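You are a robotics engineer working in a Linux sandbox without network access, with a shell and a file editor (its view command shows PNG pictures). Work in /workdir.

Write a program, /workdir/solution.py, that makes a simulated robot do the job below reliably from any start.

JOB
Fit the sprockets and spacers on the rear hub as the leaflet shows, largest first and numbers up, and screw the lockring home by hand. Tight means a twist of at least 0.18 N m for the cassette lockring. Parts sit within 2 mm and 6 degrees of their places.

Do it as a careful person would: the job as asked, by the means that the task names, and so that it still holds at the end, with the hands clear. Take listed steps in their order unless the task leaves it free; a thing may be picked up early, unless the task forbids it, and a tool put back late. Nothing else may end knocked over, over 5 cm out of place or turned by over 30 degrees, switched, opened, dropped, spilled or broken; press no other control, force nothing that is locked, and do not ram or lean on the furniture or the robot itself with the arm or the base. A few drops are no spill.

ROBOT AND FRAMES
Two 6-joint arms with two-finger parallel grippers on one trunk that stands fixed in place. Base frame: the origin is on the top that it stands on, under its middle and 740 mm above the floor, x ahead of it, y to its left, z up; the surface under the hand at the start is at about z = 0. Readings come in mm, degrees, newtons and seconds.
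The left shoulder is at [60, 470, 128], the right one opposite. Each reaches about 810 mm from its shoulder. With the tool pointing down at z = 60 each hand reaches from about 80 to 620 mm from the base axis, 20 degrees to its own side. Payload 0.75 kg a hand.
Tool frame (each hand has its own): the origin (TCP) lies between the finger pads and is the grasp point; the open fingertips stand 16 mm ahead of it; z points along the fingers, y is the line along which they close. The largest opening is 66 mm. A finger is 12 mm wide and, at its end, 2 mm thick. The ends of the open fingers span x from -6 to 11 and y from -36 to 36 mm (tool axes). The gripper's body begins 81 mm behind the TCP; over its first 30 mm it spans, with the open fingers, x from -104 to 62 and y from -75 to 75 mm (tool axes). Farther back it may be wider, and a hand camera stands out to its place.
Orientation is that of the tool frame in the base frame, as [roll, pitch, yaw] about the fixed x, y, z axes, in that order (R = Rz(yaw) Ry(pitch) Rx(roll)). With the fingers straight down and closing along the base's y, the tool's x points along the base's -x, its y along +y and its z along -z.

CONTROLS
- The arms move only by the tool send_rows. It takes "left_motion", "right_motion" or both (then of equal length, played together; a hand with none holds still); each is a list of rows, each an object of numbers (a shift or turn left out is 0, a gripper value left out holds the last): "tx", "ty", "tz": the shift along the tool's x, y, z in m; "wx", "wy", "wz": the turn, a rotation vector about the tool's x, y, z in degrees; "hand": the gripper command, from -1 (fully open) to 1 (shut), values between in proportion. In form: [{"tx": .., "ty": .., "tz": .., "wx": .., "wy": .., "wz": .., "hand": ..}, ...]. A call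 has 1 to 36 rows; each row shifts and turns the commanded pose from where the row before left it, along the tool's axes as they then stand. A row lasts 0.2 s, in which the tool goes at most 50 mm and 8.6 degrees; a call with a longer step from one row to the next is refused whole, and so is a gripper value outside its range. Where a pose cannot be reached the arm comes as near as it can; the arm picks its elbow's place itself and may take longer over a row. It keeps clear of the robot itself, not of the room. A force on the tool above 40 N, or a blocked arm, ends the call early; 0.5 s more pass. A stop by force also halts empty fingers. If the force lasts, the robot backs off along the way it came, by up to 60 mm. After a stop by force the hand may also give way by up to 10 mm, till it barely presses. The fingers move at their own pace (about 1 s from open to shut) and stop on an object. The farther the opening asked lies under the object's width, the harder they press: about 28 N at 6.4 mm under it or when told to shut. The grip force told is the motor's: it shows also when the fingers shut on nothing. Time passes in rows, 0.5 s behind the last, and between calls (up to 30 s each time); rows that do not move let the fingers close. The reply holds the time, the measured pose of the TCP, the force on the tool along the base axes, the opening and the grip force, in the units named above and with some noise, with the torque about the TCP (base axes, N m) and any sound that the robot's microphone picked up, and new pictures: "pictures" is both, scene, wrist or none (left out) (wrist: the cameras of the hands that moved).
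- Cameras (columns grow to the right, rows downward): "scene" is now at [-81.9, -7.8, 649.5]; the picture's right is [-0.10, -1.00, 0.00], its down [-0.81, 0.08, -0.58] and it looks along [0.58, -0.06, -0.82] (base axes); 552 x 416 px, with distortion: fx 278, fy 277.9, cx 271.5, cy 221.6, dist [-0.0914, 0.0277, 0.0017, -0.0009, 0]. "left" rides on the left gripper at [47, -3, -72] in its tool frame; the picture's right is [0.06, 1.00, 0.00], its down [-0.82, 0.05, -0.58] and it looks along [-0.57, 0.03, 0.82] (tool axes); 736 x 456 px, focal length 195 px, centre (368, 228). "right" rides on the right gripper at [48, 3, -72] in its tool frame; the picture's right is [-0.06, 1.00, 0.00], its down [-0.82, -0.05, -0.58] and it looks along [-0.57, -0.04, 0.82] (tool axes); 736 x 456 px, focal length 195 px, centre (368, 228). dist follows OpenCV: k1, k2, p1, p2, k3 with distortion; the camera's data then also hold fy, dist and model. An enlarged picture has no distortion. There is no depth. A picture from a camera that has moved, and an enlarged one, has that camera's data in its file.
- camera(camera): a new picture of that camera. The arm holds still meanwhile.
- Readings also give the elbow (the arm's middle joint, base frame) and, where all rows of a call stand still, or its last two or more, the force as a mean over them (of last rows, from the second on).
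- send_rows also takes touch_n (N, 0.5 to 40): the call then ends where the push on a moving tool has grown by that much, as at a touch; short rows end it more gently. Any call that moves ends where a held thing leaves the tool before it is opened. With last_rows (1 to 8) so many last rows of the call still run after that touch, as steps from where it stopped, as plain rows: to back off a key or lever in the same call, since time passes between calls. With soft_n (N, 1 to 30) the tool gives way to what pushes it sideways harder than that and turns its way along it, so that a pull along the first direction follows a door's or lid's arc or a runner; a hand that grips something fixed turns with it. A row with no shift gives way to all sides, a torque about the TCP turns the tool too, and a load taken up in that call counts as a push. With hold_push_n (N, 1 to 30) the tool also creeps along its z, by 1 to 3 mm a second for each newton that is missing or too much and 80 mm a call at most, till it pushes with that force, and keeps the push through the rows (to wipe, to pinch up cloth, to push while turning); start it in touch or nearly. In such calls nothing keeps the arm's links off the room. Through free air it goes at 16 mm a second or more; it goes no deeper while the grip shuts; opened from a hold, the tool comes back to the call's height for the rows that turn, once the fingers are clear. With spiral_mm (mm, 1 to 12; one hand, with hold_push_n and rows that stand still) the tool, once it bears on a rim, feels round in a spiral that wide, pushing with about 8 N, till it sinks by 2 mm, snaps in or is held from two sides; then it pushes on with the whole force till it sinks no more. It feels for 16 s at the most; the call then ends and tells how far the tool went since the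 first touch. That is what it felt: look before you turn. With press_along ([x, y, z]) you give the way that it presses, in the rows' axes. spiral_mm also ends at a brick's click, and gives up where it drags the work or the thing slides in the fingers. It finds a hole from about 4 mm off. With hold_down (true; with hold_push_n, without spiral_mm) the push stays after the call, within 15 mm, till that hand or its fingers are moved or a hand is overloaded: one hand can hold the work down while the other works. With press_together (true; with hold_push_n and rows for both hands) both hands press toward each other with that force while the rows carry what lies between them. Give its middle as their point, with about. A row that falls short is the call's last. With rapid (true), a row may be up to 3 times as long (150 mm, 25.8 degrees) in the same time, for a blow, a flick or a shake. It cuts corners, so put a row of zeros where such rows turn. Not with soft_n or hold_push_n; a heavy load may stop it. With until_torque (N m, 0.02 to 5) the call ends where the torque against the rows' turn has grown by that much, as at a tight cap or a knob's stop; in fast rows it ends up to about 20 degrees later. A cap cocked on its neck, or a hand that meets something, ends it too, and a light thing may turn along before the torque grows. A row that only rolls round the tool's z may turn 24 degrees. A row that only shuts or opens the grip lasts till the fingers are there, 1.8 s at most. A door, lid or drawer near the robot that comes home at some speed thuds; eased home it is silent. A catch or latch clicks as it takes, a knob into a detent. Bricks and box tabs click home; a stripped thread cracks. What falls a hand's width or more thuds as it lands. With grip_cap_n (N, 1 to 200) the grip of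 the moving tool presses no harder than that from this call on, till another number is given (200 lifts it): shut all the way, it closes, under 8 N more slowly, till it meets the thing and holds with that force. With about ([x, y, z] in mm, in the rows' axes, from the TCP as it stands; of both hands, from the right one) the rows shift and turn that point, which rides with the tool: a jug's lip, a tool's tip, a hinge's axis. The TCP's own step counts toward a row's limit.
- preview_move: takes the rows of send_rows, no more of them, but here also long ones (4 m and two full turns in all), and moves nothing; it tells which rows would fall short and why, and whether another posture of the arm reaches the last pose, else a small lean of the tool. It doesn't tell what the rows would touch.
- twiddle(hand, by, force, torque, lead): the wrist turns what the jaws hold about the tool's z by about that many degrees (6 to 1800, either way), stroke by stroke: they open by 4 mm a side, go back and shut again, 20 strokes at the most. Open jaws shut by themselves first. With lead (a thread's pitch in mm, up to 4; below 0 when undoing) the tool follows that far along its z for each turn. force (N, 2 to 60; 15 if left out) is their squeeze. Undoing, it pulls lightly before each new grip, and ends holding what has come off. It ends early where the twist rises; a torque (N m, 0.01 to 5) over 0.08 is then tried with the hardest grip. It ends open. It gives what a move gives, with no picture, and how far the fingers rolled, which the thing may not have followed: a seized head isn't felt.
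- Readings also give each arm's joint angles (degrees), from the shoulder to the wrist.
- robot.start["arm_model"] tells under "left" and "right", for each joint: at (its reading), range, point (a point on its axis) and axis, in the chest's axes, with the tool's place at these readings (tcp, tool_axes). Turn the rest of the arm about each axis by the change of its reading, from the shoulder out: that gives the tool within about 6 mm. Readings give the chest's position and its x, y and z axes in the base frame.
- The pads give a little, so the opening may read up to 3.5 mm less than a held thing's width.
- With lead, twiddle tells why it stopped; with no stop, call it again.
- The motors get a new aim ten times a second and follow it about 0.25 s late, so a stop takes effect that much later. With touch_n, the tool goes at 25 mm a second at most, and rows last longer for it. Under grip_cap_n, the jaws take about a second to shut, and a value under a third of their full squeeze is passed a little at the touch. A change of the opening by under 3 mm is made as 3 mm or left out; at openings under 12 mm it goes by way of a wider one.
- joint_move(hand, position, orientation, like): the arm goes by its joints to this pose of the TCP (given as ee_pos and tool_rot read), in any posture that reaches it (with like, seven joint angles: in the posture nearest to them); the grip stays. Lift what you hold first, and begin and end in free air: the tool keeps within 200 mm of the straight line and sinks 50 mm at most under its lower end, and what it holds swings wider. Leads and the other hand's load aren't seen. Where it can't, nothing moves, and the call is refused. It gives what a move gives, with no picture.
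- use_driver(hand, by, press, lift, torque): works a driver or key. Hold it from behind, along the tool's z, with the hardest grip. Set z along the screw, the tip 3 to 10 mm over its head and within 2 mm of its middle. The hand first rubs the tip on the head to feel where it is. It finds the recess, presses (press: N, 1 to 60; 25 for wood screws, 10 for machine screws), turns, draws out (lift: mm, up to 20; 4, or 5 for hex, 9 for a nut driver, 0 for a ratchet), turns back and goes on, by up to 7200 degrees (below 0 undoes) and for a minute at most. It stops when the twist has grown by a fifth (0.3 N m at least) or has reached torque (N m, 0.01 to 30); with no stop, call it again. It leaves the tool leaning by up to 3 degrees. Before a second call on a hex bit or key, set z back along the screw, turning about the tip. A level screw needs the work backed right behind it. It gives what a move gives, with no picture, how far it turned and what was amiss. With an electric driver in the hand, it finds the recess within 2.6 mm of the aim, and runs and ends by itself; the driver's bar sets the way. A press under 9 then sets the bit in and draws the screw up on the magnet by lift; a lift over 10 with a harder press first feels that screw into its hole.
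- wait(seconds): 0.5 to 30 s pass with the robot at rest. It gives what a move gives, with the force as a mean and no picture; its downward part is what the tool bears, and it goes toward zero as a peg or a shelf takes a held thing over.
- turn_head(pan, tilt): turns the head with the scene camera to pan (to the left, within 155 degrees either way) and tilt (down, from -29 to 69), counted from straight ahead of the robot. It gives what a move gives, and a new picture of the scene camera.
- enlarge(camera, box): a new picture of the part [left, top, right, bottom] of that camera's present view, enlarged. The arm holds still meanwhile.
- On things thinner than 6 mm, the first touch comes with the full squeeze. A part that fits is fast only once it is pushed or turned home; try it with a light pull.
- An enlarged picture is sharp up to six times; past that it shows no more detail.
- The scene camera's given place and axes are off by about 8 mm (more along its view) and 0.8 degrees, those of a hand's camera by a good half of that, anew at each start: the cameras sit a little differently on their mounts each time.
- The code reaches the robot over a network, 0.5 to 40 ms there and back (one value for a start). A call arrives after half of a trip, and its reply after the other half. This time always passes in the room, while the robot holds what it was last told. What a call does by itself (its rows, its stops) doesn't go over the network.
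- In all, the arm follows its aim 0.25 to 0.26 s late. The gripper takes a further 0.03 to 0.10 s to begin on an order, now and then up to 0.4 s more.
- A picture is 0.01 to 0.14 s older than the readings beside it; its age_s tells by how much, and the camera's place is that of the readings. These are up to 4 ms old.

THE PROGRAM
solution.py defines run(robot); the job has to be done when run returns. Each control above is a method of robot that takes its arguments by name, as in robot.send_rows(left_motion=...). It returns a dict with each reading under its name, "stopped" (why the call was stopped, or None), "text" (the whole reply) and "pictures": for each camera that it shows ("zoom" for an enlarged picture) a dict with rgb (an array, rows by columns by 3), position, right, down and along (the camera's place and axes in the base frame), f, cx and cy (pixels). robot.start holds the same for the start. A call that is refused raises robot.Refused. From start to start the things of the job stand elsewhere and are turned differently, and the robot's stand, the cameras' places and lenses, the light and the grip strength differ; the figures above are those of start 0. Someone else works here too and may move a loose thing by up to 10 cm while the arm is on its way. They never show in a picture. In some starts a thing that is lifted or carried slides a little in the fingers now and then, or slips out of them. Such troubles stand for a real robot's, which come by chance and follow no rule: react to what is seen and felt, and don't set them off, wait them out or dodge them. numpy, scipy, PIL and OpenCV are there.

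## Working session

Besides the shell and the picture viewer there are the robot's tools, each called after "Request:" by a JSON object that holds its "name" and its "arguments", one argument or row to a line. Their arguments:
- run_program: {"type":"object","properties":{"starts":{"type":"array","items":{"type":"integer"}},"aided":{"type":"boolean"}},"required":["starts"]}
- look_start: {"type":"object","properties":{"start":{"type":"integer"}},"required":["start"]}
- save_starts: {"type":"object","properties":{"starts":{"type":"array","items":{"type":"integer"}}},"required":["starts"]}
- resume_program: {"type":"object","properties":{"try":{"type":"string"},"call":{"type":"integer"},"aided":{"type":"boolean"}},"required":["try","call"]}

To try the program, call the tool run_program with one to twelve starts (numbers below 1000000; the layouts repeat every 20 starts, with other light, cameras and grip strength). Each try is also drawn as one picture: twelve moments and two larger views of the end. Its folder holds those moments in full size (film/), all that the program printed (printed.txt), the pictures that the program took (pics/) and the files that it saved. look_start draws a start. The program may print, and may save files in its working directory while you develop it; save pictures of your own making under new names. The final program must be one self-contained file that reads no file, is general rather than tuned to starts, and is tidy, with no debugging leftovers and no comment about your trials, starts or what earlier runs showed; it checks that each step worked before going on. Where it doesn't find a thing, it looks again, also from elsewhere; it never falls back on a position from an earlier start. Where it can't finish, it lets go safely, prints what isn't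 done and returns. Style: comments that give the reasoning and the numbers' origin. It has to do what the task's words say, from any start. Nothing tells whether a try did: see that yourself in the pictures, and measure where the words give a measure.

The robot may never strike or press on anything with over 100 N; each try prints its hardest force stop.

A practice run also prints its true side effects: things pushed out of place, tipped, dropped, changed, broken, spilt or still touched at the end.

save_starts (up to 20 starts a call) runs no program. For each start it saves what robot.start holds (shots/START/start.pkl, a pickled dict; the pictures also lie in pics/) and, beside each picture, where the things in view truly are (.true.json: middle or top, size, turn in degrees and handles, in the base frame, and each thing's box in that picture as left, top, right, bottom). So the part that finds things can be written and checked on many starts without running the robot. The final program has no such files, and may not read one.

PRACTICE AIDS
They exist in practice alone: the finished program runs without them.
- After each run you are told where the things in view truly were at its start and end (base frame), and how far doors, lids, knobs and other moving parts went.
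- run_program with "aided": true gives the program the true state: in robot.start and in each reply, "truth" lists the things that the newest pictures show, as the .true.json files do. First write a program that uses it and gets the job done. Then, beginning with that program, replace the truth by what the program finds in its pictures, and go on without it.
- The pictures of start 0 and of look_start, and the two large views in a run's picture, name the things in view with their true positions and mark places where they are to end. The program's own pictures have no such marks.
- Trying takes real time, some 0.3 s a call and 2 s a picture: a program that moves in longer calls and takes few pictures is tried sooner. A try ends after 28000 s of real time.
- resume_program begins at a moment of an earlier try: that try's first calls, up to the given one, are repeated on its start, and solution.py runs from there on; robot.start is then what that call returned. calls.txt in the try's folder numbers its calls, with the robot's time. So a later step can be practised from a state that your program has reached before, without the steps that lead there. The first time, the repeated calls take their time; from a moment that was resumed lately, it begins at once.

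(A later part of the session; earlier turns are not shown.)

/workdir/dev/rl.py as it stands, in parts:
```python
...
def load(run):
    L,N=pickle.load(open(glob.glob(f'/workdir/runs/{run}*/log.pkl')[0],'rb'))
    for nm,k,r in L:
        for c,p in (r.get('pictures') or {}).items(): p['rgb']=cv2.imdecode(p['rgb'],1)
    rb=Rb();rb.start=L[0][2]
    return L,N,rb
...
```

```bash
cd /workdir; for d in runs/038*; do echo $d; grep -v "station\|press\|held\|located\|grip:" $d/lines.txt | cut -c1-140; done | head -170
```

```text
runs/038_start41
 16 right calibrated [1.02 1.14 0.91 1.   0.73 1.04 1.15]
 32 left calibrated [1.03 2.5  1.54 2.03 3.57 2.48 3.49]
 35 ==  first spacer
 49 DROPPED from [27.18 1.66 180.91 | -1.9 -6.4 -11.0] TRUE (-80 225 50 y0 t0) (-80 157 50 y0 t0) (-31 41 37 y-6 t14)
 52  hub      [29.32 0.17 153.00 | 0.0 0.0 -0.0] sh 0.77
 52  SEATED   [31.54 1.07 151.41 | -0.3 -0.3 0.0] sh 0.28 134
 52  anyhow   [37.73 0.79 151.09 | 24.5 3.6 0.4] sh 0.13 TRUE (-80 225 50 y0 t0) (-80 157 50 y0 t0) (-31 41 37 y-6 t14)
 54    change [-37.  44.] 103
 54    change [155. 371.] 65
 54    change [149. 308.] 41
 54    change [-22.  77.] 26
 58  anyhow   [-30.60 41.40 34.80 | 0.7 -13.5 4.2] sh 0.67 TRUE (-80 225 50 y0 t0) (-80 157 50 y0 t0) (-31 41 37 y-6 t14)
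 58 FOUND [-30.60 41.40 34.80 | 0.7 -13.5 4.2] TRUE (-80 225 50 y0 t0) (-80 157 50 y0 t0) (-31 41 37 y-6 t14)
 58   stray grip left [-6.33 -18.83 14.74 | 0.0 162.0 180.0] heading 210 merit 0.9
 62  anyhow   [-30.38 41.64 35.66 | 1.4 -16.2 3.4] sh 0.88 TRUE (-80 225 50 y0 t0) (-80 157 50 y0 t0) (-31 41 37 y-6 t14)
 65   taken 3.1 [ 0.1 -1.2  5.7] [0.15 -0.69 0.28 | 0.2 -0.1 0.1]
 75   put back [1.70 0.89 -4.43 | 0.3 -0.7 -0.3]
 80 FOUND [-79.33 86.97 48.00 | 0.0 0.0 -0.0] TRUE (-80 225 50 y0 t0) (-80 157 50 y0 t0) (-79 86 50 y129 t0)
 80 RECOVERED
 80 ==  15-tooth sprocket
 96 DROPPED from [25.85 -0.51 182.96 | 3.4 -5.7 0.3] TRUE (-73 -105 47 y-11 t32)
 99  hub      [29.94 -0.16 153.00 | 0.0 -0.0 -0.1] sh 0.74
 99  SEATED   [29.84 -0.08 151.76 | -0.1 -0.9 0.1] sh 0.14 142
 99  anyhow   [27.83 -7.32 152.73 | -14.0 -6.8 32.4] sh 0.18 TRUE (-73 -105 47 y-11 t32)
102    change [140. 548.] 150
102    change [149. 383.] 148
102    change [158. 332.] 98
102    change [197. 380.] 75
108  anyhow   [166.25 582.44 19.73 | 3.2 43.7 8.7] sh 0.05 TRUE (-73 -105 47 y-11 t32)
109  anyhow   [112.41 584.33 20.94 | -0.7 36.0 105.2] sh 0.06 TRUE (-73 -105 47 y-11 t32)
113  anyhow   [177.21 402.94 17.96 | 4.4 36.3 -20.0] sh 0.02 TRUE (-73 -105 47 y-11 t32)
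114  anyhow   [182.09 416.21 30.00 | -5.3 -5.1 -17.2] sh 0.02 TRUE (-73 -105 47 y-11 t32)
118  anyhow   [124.16 298.09 11.85 | 20.0 20.4 75.0] sh 0.08 TRUE (-73 -105 47 y-11 t32)
119  anyhow   [129.80 298.47 10.23 | 17.8 20.7 100.6] sh 0.08 TRUE (-73 -105 47 y-11 t32)
124  anyhow   [172.85 346.97 5.95 | 0.3 -11.8 -26.3] sh 0.05 TRUE (-73 -105 47 y-11 t32)
125  anyhow   [164.33 352.16 -0.76 | 2.5 -2.1 -103.6] sh 0.06 TRUE (-73 -105 47 y-11 t32)
130  anyhow   [-13.01 -3.10 33.49 | -0.8 -5.2 -43.2] sh 0.26 TRUE (-73 -105 47 y-11 t32)
131  anyhow   [54.98 -39.20 29.64 | 3.0 0.4 -85.1] sh 0.22 TRUE (-73 -105 47 y-11 t32)
137  anyhow   [-68.69 -84.75 61.97 | 38.6 -6.9 -73.8] sh 0.21 TRUE (-73 -105 47 y-11 t32)
138  anyhow   [-20.32 -23.80 107.70 | 42.1 -1.3 41.0] sh 0.18 TRUE (-73 -105 47 y-11 t32)
142  anyhow   [52.18 -51.33 70.16 | -42.4 0.9 132.7] sh 0.21 TRUE (-73 -105 47 y-11 t32)
143  anyhow   [56.79 -30.94 24.87 | 0.2 2.3 2.6] sh 0.23 TRUE (-73 -105 47 y-11 t32)
148  anyhow   [51.97 52.89 71.09 | 42.7 2.5 94.2] sh 0.29 TRUE (-73 -105 47 y-11 t32)
149  anyhow   [27.34 55.23 64.65 | 32.7 -4.6 -95.5] sh 0.19 TRUE (-73 -105 47 y-11 t32)
154  anyhow   [-72.79 -105.74 46.76 | -23.7 -21.0 -6.3] sh 0.88 TRUE (-73 -105 47 y-11 t32)
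154 FOUND [-72.79 -105.74 46.76 | -23.7 -21.0 -6.3] TRUE (-73 -105 47 y-11 t32)
154   stray grip right [-6.33 -23.87 14.74 | 0.0 162.0 180.0] heading 90 merit 0.6
158  anyhow   [-72.66 -106.13 46.90 | -23.9 -20.7 -6.5] sh 0.99 TRUE (-73 -105 47 y-11 t32)
165   taken 14.0 [-1.5  4.3 10.3] [0.61 -1.81 -1.75 | -0.2 0.2 -0.5]
176   put back [0.52 1.45 -4.20 | 0.4 -0.4 0.3]
184 FOUND [-63.53 -114.42 48.00 | 0.0 0.0 -1.9] TRUE (-64 -114 49 y-2 t0)
184 RECOVERED
184 ==  13-tooth sprocket
199 DROPPED from [25.75 -1.74 185.85 | 3.3 -6.7 0.4] TRUE (55 -99 47 y-5 t36)
202  hub      [30.11 -0.14 153.00 | 0.0 -0.0 -0.1] sh 0.69
202  SEATED   [30.02 0.06 147.28 | -1.0 -0.3 -0.1] sh 0.19 147
202  anyhow   [30.75 -0.89 136.33 | 7.7 1.4 9.6] sh 0.28 TRUE (55 -99 47 y-5 t36)
205    change [  53. -100.] 31
205    change [ 29. -64.] 18
205    change [185. 392.] 10
205    change [  71. -139.] 9
209  anyhow   [54.74 -99.25 45.43 | -35.6 -2.3 79.8] sh 0.81 TRUE (55 -99 47 y-5 t36)
209 FOUND [54.74 -99.25 45.43 | -35.6 -2.3 79.8] TRUE (55 -99 47 y-5 t36)
211 GAVE UP the 13-tooth sprocket lies where the hand cannot take it TRUE (55 -99 47 y-5 t36)
211 ==  collared sprocket
226 DROPPED from [26.33 0.07 175.71 | 2.7 -5.7 0.2] TRUE (-25 -128 44 y-5 t37)
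229  hub      [30.03 0.09 153.00 | -0.0 -0.0 -0.1] sh 0.59
229  SEATED   [29.99 0.10 149.15 | -0.5 0.1 0.1] sh 0.19 149
229  anyhow   [30.05 -0.02 145.38 | -0.3 7.3 -119.7] sh 0.36 TRUE (-25 -128 44 y-5 t37)
231    change [ -22. -127.] 93
231    change [ 149. -523.] 26
231    change [ -10. -163.] 20
231    change [-10. -91.] 20
235  anyhow   [-27.91 -126.63 55.63 | 24.1 -11.4 13.6] sh 0.20 TRUE (-25 -128 44 y-5 t37)
236  anyhow   [-55.61 -112.49 73.02 | -22.5 -7.1 119.2] sh 0.15 TRUE (-25 -128 44 y-5 t37)
242  anyhow   [179.00 -556.00 12.82 | 40.0 -0.0 -51.7] sh 0.00 TRUE (-25 -128 44 y-5 t37)
243  anyhow   [176.00 -556.00 12.82 | 40.0 0.0 19.8] sh 0.00 TRUE (-25 -128 44 y-5 t37)
249  anyhow   [-26.21 -127.24 42.57 | 11.0 34.8 -1.6] sh 0.89 TRUE (-25 -128 44 y-5 t37)
249 FOUND [-26.21 -127.24 42.57 | 11.0 34.8 -1.6] TRUE (-25 -128 44 y-5 t37)
249   stray grip right [-8.62 -19.87 14.34 | 0.0 147.0 180.0] heading 345 merit 0.9
252  anyhow   [-26.36 -127.59 42.36 | 11.5 34.7 -1.7] sh 0.89 TRUE (-25 -128 44 y-5 t37)
255   taken 6.3 [0.6 1.  3.6] [-0.07 0.14 0.35 | 0.0 -0.1 -0.1]
269   put back [0.97 0.52 -2.93 | 0.5 0.1 0.1]
276 FOUND [-64.75 -211.26 48.00 | 0.0 0.0 0.9] TRUE (-65 -211 51 y1 t0)
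276 RECOVERED
276 ==  lockring
295 DROPPED from [27.47 0.78 177.42 | 2.2 -6.4 0.2] TRUE (-76 -2 37 y-5 t0)
299  hub      [29.45 0.03 153.00 | 0.0 -0.0 -0.1] sh 0.48
299  SEATED   [30.81 1.87 146.04 | -0.4 0.6 -0.0] sh 0.24 147
299  anyhow   [24.41 -1.24 139.27 | -16.0 -0.1 1.6] sh 0.33 TRUE (-76 -2 37 y-5 t0)
302    change [155. 371.] 79
302    change [149. 308.] 50
302    change [ 146. -520.] 26
302    change [155. 407.] 23
308  anyhow   [179.95 405.82 13.06 | -20.7 27.6 -1.9] sh 0.04 TRUE (-76 -2 37 y-5 t0)
309  anyhow   [186.49 390.85 29.44 | -2.3 -1.1 0.5] sh 0.04 TRUE (-76 -2 37 y-5 t0)
315  anyhow   [117.50 287.25 12.98 | 51.7 -1.9 -0.9] sh 0.22 TRUE (-76 -2 37 y-5 t0)
316  anyhow   [127.03 282.66 11.26 | 48.3 0.2 -0.2] sh 0.23 TRUE (-76 -2 37 y-5 t0)
323  anyhow   [176.00 -553.00 12.08 | 40.0 0.0 0.0] sh 0.00 TRUE (-76 -2 37 y-5 t0)
324  anyhow   [173.00 -553.00 12.08 | 40.0 0.0 0.0] sh 0.00 TRUE (-76 -2 37 y-5 t0)
333  anyhow   [183.97 442.37 12.61 | -3.7 38.2 1.0] sh 0.04 TRUE (-76 -2 37 y-5 t0)
334  anyhow   [180.82 432.15 12.31 | 3.9 30.9 -2.0] sh 0.05 TRUE (-76 -2 37 y-5 t0)
338  anyhow   [57.74 38.88 31.02 | -5.7 7.3 0.0] sh 0.20 TRUE (-76 -2 37 y-5 t0)
339  anyhow   [71.02 28.77 66.34 | -11.8 -41.6 -8.9] sh 0.21 TRUE (-76 -2 37 y-5 t0)
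345  anyhow   [-75.45 -4.48 28.99 | -9.4 -4.1 0.6] sh 0.80 TRUE (-76 -2 37 y-5 t0)
345 FOUND [-75.45 -4.48 28.99 | -9.4 -4.1 0.6] TRUE (-76 -2 37 y-5 t0)
345   stray grip left [-3.81 0.00 24.07 | 0.0 177.0 180.0] heading 105 merit 0.9
349  anyhow   [-76.07 -2.59 29.64 | -0.2 -0.4 -0.5] sh 0.81 TRUE (-76 -2 37 y-5 t0)
349   stray grip left [2.78 0.00 24.41 | 0.0 177.0 0.0] heading 150 merit 1.0
353  anyhow   [-76.91 -2.03 29.66 | -0.4 1.4 0.3] sh 0.61 TRUE (-76 -2 37 y-5 t0)
356   taken 37.8 [ 0.2 -1.   6.8] [0.08 0.21 -1.06 | -0.2 0.1 -0.0]
366  anyhow   [-75.79 -1.75 29.93 | 0.1 -0.5 -0.2] sh 0.81 TRUE (-76 -2 37 y1 t0)
366 FOUND [-75.79 -1.75 29.93 | 0.1 -0.5 -0.2] TRUE (-76 -2 37 y1 t0)
366 RECOVERED
366 ==  third spacer
386 DROPPED from [27.23 0.75 178.64 | -1.4 -6.0 -11.2] TRUE (-4 97 32 y197 t180) (-80 157 50 y0 t0) (-79 86 50 y129 t0)
389  hub      [29.25 -0.03 152.99 | -0.0 -0.0 0.1] sh 0.73
389  SEATED   [31.65 0.53 152.58 | -0.2 -0.1 0.0] sh 0.47 144
389  anyhow   [37.32 1.96 149.53 | -17.4 -2.2 0.1] sh 0.11 TRUE (-4 97 32 y197 t180) (-80 157 50 y0 t0) (-79 86 50 y129 t0)
391    change [-4. 98.] 125
391    change [158. 371.] 59
391    change [ 164. -532.] 56
391    change [ 125. -466.] 50
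395  anyhow   [-3.87 96.98 29.71 | -1.5 0.0 -3.5] sh 0.99 TRUE (-4 97 32 y197 t180) (-80 157 50 y0 t0) (-79 86 50 y129 t0)
395 FOUND [-3.87 96.98 29.71 | -1.5 0.0 -3.5] TRUE (-4 97 32 y197 t180) (-80 157 50 y0 t0) (-79 86 50 y129 t0)
395   stray grip left [2.78 18.83 15.41 | 0.0 177.0 0.0] heading 90 merit 1.0
399  anyhow   [-4.02 97.84 30.69 | 0.4 -0.1 -3.5] sh 0.86 TRUE (-4 97 32 y197 t180) (-80 157 50 y0 t0) (-79 86 50 y129 t0)
406   taken 3.1 [-2.4  3.4 15.3] [1.19 0.71 -2.05 | 0.3 0.3 0.2]
416   put back [-5.78 -4.48 -0.66 | -1.2 1.1 -0.0]
424  anyhow   [-75.86 221.67 46.32 | 27.8 26.6 -2.1] sh 0.29 TRUE (-74 219 45 y110 t137) (-80 157 50 y0 t0) (-79 86 50 y129 t0)
427    change [125. 548.] 130
427    change [ 59. 548.] 124
427    change [161. 389.] 108
427    change [ 23. 422.] 106
433  anyhow   [146.00 536.00 12.08 | 28.3 28.3 0.0] sh 0.00 TRUE (-74 219 45 y110 t137) (-80 157 50 y0 t0) (-79 86 50 y129 t0)
434  anyhow   [155.00 536.00 12.08 | -40.0 0.0 0.0] sh 0.00 TRUE (-74 219 45 y110 t137) (-80 157 50 y0 t0) (-79 86 50 y129 t0)
438  anyhow   [89.00 539.00 12.08 | -40.0 0.0 0.0] sh 0.00 TRUE (-74 219 45 y110 t137) (-80 157 50 y0 t0) (-79 86 50 y129 t0)
439  anyhow   [26.00 533.00 12.08 | -28.3 28.3 0.0] sh 0.00 TRUE (-74 219 45 y110 t137) (-80 157 50 y0 t0) (-79 86 50 y129 t0)
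443  anyhow   [140.00 362.00 12.08 | -0.0 -40.0 0.0] sh 0.00 TRUE (-74 219 45 y110 t137) (-80 157 50 y0 t0) (-79 86 50 y129 t0)
444  anyhow   [164.00 416.00 12.08 | 28.3 -28.3 0.0] sh 0.00 TRUE (-74 219 45 y110 t137) (-80 157 50 y0 t0) (-79 86 50 y129 t0)
449  anyhow   [2.00 437.00 12.08 | 40.0 0.0 0.0] sh 0.00 TRUE (-74 219 45 y110 t137) (-80 157 50 y0 t0) (-79 86 50 y129 t0)
450  anyhow   [-7.00 392.00 12.08 | 40.0 0.0 0.0] sh 0.00 TRUE (-74 219 45 y110 t137) (-80 157 50 y0 t0) (-79 86 50 y129 t0)
454  anyhow   [-75.22 220.16 42.36 | -7.8 -23.5 16.1] sh 0.62 TRUE (-74 219 45 y110 t137) (-80 157 50 y0 t0) (-79 86 50 y129 t0)
454 FOUND [-75.22 220.16 42.36 | -7.8 -23.5 16.1] TRUE (-74 219 45 y110 t137) (-80 157 50 y0 t0) (-79 86 50 y129 t0)
456 GAVE UP the third spacer lies where the hand cannot take it TRUE (-74 219 45 y110 t137) (-80 157 50 y0 t0) (-79 86 50 y129 t0)
456 ==  sprocket cluster
470 DROPPED from [30.18 -3.95 177.69 | 6.9 -2.8 0.1] TRUE (53 149 53 y2 t18)
473  hub      [28.87 -0.27 153.00 | -0.0 -0.0 -0.1] sh 0.82
473  SEATED   [28.84 -0.36 126.52 | 0.3 -0.6 0.1] sh 0.20 122
473  anyhow   [32.76 -0.23 143.33 | -8.7 6.2 133.8] sh 0.21 TRUE (53 149 53 y2 t18)
475    change [ 197. -550.] 241
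475    change [ 50. 143.] 238
475    change [197. 335.] 226
475    change [44. 68.] 152
481  anyhow   [219.09 -569.37 26.97 | -7.0 1.8 -37.7] sh 0.09 TRUE (53 149 53 y2 t18)
482  anyhow   [222.36 -526.68 29.33 | -4.1 -1.5 33.9] sh 0.05 TRUE (53 149 53 y2 t18)
489  anyhow   [52.29 150.85 48.20 | 16.8 5.3 2.6] sh 0.96 TRUE (53 149 53 y2 t18)
489 FOUND [52.29 150.85 48.20 | 16.8 5.3 2.6] TRUE (53 149 53 y2 t18)
489   stray grip left [-6.33 -29.90 22.94 | 0.0 162.0 180.0] heading 285 merit 1.0
493  anyhow   [52.20 151.06 48.37 | 16.6 5.3 2.6] sh 0.93 TRUE (53 149 53 y2 t18)
496   taken 27.6 [-0.9 -0.3  3.8] [0.66 -1.04 -0.77 | 0.2 0.1 -0.0]
505   put back [-0.84 0.74 -3.59 | 0.3 0.2 0.2]
513 FOUND [45.86 174.49 48.00 | 0.0 0.0 0.3] TRUE (46 175 54 y0 t0)
513 RECOVERED
515 DONE
runs/038_start46
 16 right calibrated [1.3  1.28 1.83 2.68 2.61 2.04 2.83]
 32 left calibrated [1.02 1.91 1.13 1.08 1.31 1.54 1.26]
 35 ==  first spacer
```

```bash
cd /workdir; grep -v "station\|press\|held\|located\|grip:\|SEATED\|hub \|anyhow\|calib" runs/038_start46/lines.txt | sed 's/(-80 157 50 y0 t0)//' | cut -c1-130 | awk '/change/{printf "%s%s",(c?"":"\n"),substr($0,15);c=1;next}{if(c)print "";c=0;print}' | grep -v '^$'; sed -n '/^406/,/^424/p' runs/038_start41/lines.txt | cut -c1-130
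```

```text
 35 ==  first spacer
 50 DROPPED from [26.17 2.50 182.26 | -1.5 -6.7 -8.0] TRUE (-80 225 50 y0 t0)  (-18 40 44 y-7 t37)
[-31. 461.] 69[-22.  44.] 65[  2. 476.] 64[ 92. 395.] 63
 66 FOUND [-17.43 39.62 41.37 | -7.9 -36.6 -3.6] TRUE (-80 225 50 y0 t0)  (-18 40 44 y-7 t37)
 66   stray grip left [-8.62 -18.83 13.34 | 0.0 147.0 180.0] heading 195 merit 0.7
 76   taken 3.1 [-3.9  6.1 17. ] [-2.89 -0.41 -4.21 | 0.4 -0.4 -0.2]
 87   put back [1.73 0.85 -3.74 | 0.3 -0.2 -0.1]
 92 FOUND [-79.96 87.44 48.00 | 0.0 0.0 -0.0] TRUE (-80 225 50 y0 t0)  (-80 87 50 y153 t0)
 92 RECOVERED
 92 ==  15-tooth sprocket
112 DROPPED from [27.65 -2.87 187.93 | 2.5 -6.5 0.0] TRUE (-64 -37 39 y21 t165)
[-64. -28.] 319[-13. 464.] 116[-100.  -58.] 106[-52. -73.] 85
122 FOUND [-62.77 -36.58 39.19 | 14.1 6.1 21.4] TRUE (-64 -37 39 y21 t165)
122   stray grip left [-0.05 -23.87 16.78 | 0.0 162.0 0.0] heading 300 merit 0.9
133   taken 15.0 [-0.3  1.1  1.2] [-0.06 -0.63 0.33 | -0.0 -0.1 0.0]
145   put back [1.48 0.80 -3.27 | 0.5 0.1 -0.1]
153 FOUND [-66.05 -113.78 48.00 | 0.0 0.0 -3.8] TRUE (-66 -114 49 y-4 t180)
153 RECOVERED
153 ==  13-tooth sprocket
169 DROPPED from [26.75 -0.96 185.43 | 2.5 -6.7 0.2] TRUE (51 -77 47 y1 t17)
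[197. 362.] 154[ 89. 422.] 135[-10. 473.] 131[155. 362.] 116
201 FOUND [51.03 -77.39 46.91 | -16.7 -2.5 1.6] TRUE (51 -77 47 y1 t17)
201   stray grip right [-8.62 21.87 13.34 | 0.0 147.0 180.0] heading 105 merit 0.7
210   taken 9.7 [2.  2.6 4.5] [0.60 -0.22 0.96 | -0.2 0.1 -0.0]
218   put back [-0.74 -1.04 -3.57 | -0.3 0.4 0.1]
226 FOUND [54.90 -108.68 48.00 | 0.0 0.0 -3.6] TRUE (55 -109 49 y-4 t0)
226 RECOVERED
226 ==  collared sprocket
243 DROPPED from [28.94 0.83 179.28 | 2.3 -6.2 0.2] TRUE (-82 -207 46 y-14 t44)
[ -85. -199.] 103[179. 437.] 65[  80. -427.] 42[194. 353.] 35
252 FOUND [-79.14 -207.45 44.94 | -9.2 -43.1 -14.2] TRUE (-82 -207 46 y-14 t44)
252   stray grip right [-6.33 -19.87 15.74 | 0.0 162.0 180.0] heading 135 merit 0.5
256 TROUBLE the collared sprocket is not where it seemed to be TRUE (-82 -207 46 y-14 t44)
[ -85. -199.] 103[ 185. -439.] 85[ 194. -517.] 78[179. 437.] 64
268 FOUND [-79.32 -207.28 44.80 | -9.2 -43.1 -14.2] TRUE (-82 -207 46 y-14 t44)
268   stray grip right [-6.33 -19.87 15.74 | 0.0 162.0 180.0] heading 135 merit 0.4
280   taken 6.3 [-0.7  4.6  8.4] [0.76 -0.69 -1.14 | 0.1 0.1 0.2]
290   put back [1.90 -0.54 -3.79 | 0.1 -0.4 -0.2]
298 FOUND [-63.12 -209.22 48.00 | 0.0 0.0 0.7] TRUE (-64 -210 51 y1 t0)
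298 RECOVERED
298 ==  lockring
318 DROPPED from [27.32 -0.40 179.75 | 2.7 -6.1 0.3] TRUE (-81 10 37 y-2 t0)
[197. 365.] 98[ 89. 392.] 90[-16. 470.] 84[161. 362.] 61
356 FOUND [-80.18 7.72 29.68 | -9.4 -4.0 2.7] TRUE (-81 10 37 y-2 t0)
356   stray grip left [-3.81 0.00 24.07 | 0.0 177.0 180.0] heading 105 merit 0.9
360   stray grip left [-3.81 0.00 24.07 | 0.0 177.0 180.0] heading 90 merit 1.0
366   taken 37.6 [-0.4  0.6  4.5] [0.45 -0.18 0.61 | 0.2 -0.1 -0.2]
374   put back [-0.87 -0.03 0.16 | -0.1 0.1 0.0]
382 FOUND [-82.87 0.39 30.00 | 0.0 0.0 0.0] TRUE (-83 0 37 y260 t0)
382 RECOVERED
382 ==  third spacer
399 DROPPED from [27.01 1.35 175.77 | -1.0 -6.4 -7.9] TRUE (-66 204 44 y-6 t37)  (-80 87 50 y153 t0)
[ 92. 395.] 69[-61. 203.] 54[  65. -421.] 41[  83. -478.] 41
415 FOUND [-66.94 205.02 41.12 | 30.1 19.4 -4.1] TRUE (-66 204 44 y-6 t37)  (-80 87 50 y153 t0)
415   stray grip left [-8.62 18.83 13.34 | 0.0 147.0 180.0] heading 300 merit 0.9
422   taken 4.2 [ 4.8 -2.4  0.2] [-0.72 0.14 0.45 | -0.0 0.1 0.2]
433   put back [-3.72 -4.06 -0.87 | -0.9 0.9 0.0]
[ 86. 398.] 77[ 89. 437.] 65[185. 425.] 44[  68. -421.] 43
471 FOUND [-73.91 219.35 40.99 | -26.7 -32.1 -3.3] TRUE (-74 219 45 y56 t43)  (-80 87 50 y153 t0)
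471   stray grip left [-6.33 18.83 14.74 | 0.0 162.0 180.0] heading 210 merit -3.2
474 TROUBLE the third spacer is not where it seemed to be TRUE (-74 219 45 y56 t43)  (-80 87 50 y153 t0)
479 FOUND [-74.99 220.79 43.87 | -28.8 -25.0 -2.7] TRUE (-74 219 45 y56 t43)  (-80 87 50 y153 t0)
479   stray grip left [-0.05 -18.83 16.78 | 0.0 162.0 0.0] heading 60 merit -0.8
484 TROUBLE the third spacer is not where it seemed to be TRUE (-74 219 45 y56 t43)  (-80 87 50 y153 t0)
489 FOUND [-75.04 220.71 44.01 | -28.1 -24.4 -3.8] TRUE (-74 219 45 y56 t43)  (-80 87 50 y153 t0)
489   stray grip left [-0.05 -18.83 16.78 | 0.0 162.0 0.0] heading 60 merit -0.8
494 TROUBLE the third spacer is not where it seemed to be TRUE (-74 219 45 y56 t43)  (-80 87 50 y153 t0)
[ 197. -526.] 92[ 92. 422.] 66[ 92. 386.] 51[ 149. -523.] 49
505 TROUBLE the right camera faces away from what it should see TRUE (-74 219 45 y56 t43)  (-80 87 50 y153 t0)
505 ==  sprocket cluster
524 DROPPED from [28.68 -5.11 177.82 | 7.2 -1.5 0.1] TRUE (91 113 40 y10 t4)
[ 194. -550.] 670[ 83. 107.] 643[ 158. -484.] 496[ 119. -550.] 492
540 FOUND [90.63 111.86 35.19 | -4.2 0.7 9.6] TRUE (91 113 40 y10 t4)
540   stray grip left [2.78 29.90 23.61 | 0.0 177.0 0.0] heading 75 merit 1.0
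551   taken 27.6 [ 5.2 -3.7  0. ] [0.11 0.20 0.18 | 0.0 -0.0 0.1]
562   put back [-1.25 0.03 -3.44 | 0.0 0.6 -0.1]
570 FOUND [46.62 174.45 48.00 | 0.0 0.0 -0.2] TRUE (46 174 54 y0 t0)
570 RECOVERED
572 DONE
406   taken 3.1 [-2.4  3.4 15.3] [1.19 0.71 -2.05 | 0.3 0.3 0.2]
408  held     [-6.37 99.87 45.93 | 1.4 -0.3 -3.1] sh 0.81 moved [-0.48 -0.89  0.02 -0.17 -0.99  0.02] 3.1
412  held     [-80.45 225.59 76.63 | -0.0 -0.2 -101.5] sh 0.70 moved [ 0.1   0.06 -0.01  0.77 -0.28 -0.03] 3.1
414   press  [-3.36 -0.04 -2.71 | -0.0 -7.4 -0.6] [-2.8  0.  -4.   7. ]
415   press  [-4.12 -3.01 -0.57 | -1.1 0.5 0.2] [-1.   -0.04 -7.    0.  ]
416   press  [-5.78 -4.48 -0.66 | -1.2 1.1 -0.0] [-1. -1. -7.  0.]
416   put back [-5.78 -4.48 -0.66 | -1.2 1.1 -0.0]
424  located  [-79.09 224.88 48.11 | -0.0 0.0 -0.0] sh 0.07
```

```bash
cd /workdir && cat > /tmp/s.py <<'E'
exec(open('/workdir/dev/rl.py').read())
L,N,rb=load('038_start41')
P={i:r['pictures']['scene']['rgb'] for i,(nm,k,r) in enumerate(L) if nm=='camera' and 'scene' in (r.get('pictures') or {})}
print(list(P)); k=list(P)
ref=P[k[0]].astype(float)
ims=[P[k[0]],P[102],np.clip(np.abs(P[102]-ref)*4,0,255),P[427],np.clip(np.abs(P[427]-ref)*4,0,255),np.clip(np.abs(P[302]-ref)*4,0,255)]
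cv2.imwrite('/tmp/a.png',np.vstack([np.hstack(ims[:3]),np.hstack(ims[3:])]).astype(np.uint8)[...,::-1])
E
python3 /tmp/s.py
```

```text
[35, 49, 54, 96, 102, 199, 205, 211, 226, 231, 295, 302, 386, 391, 427, 456, 470, 475]
```

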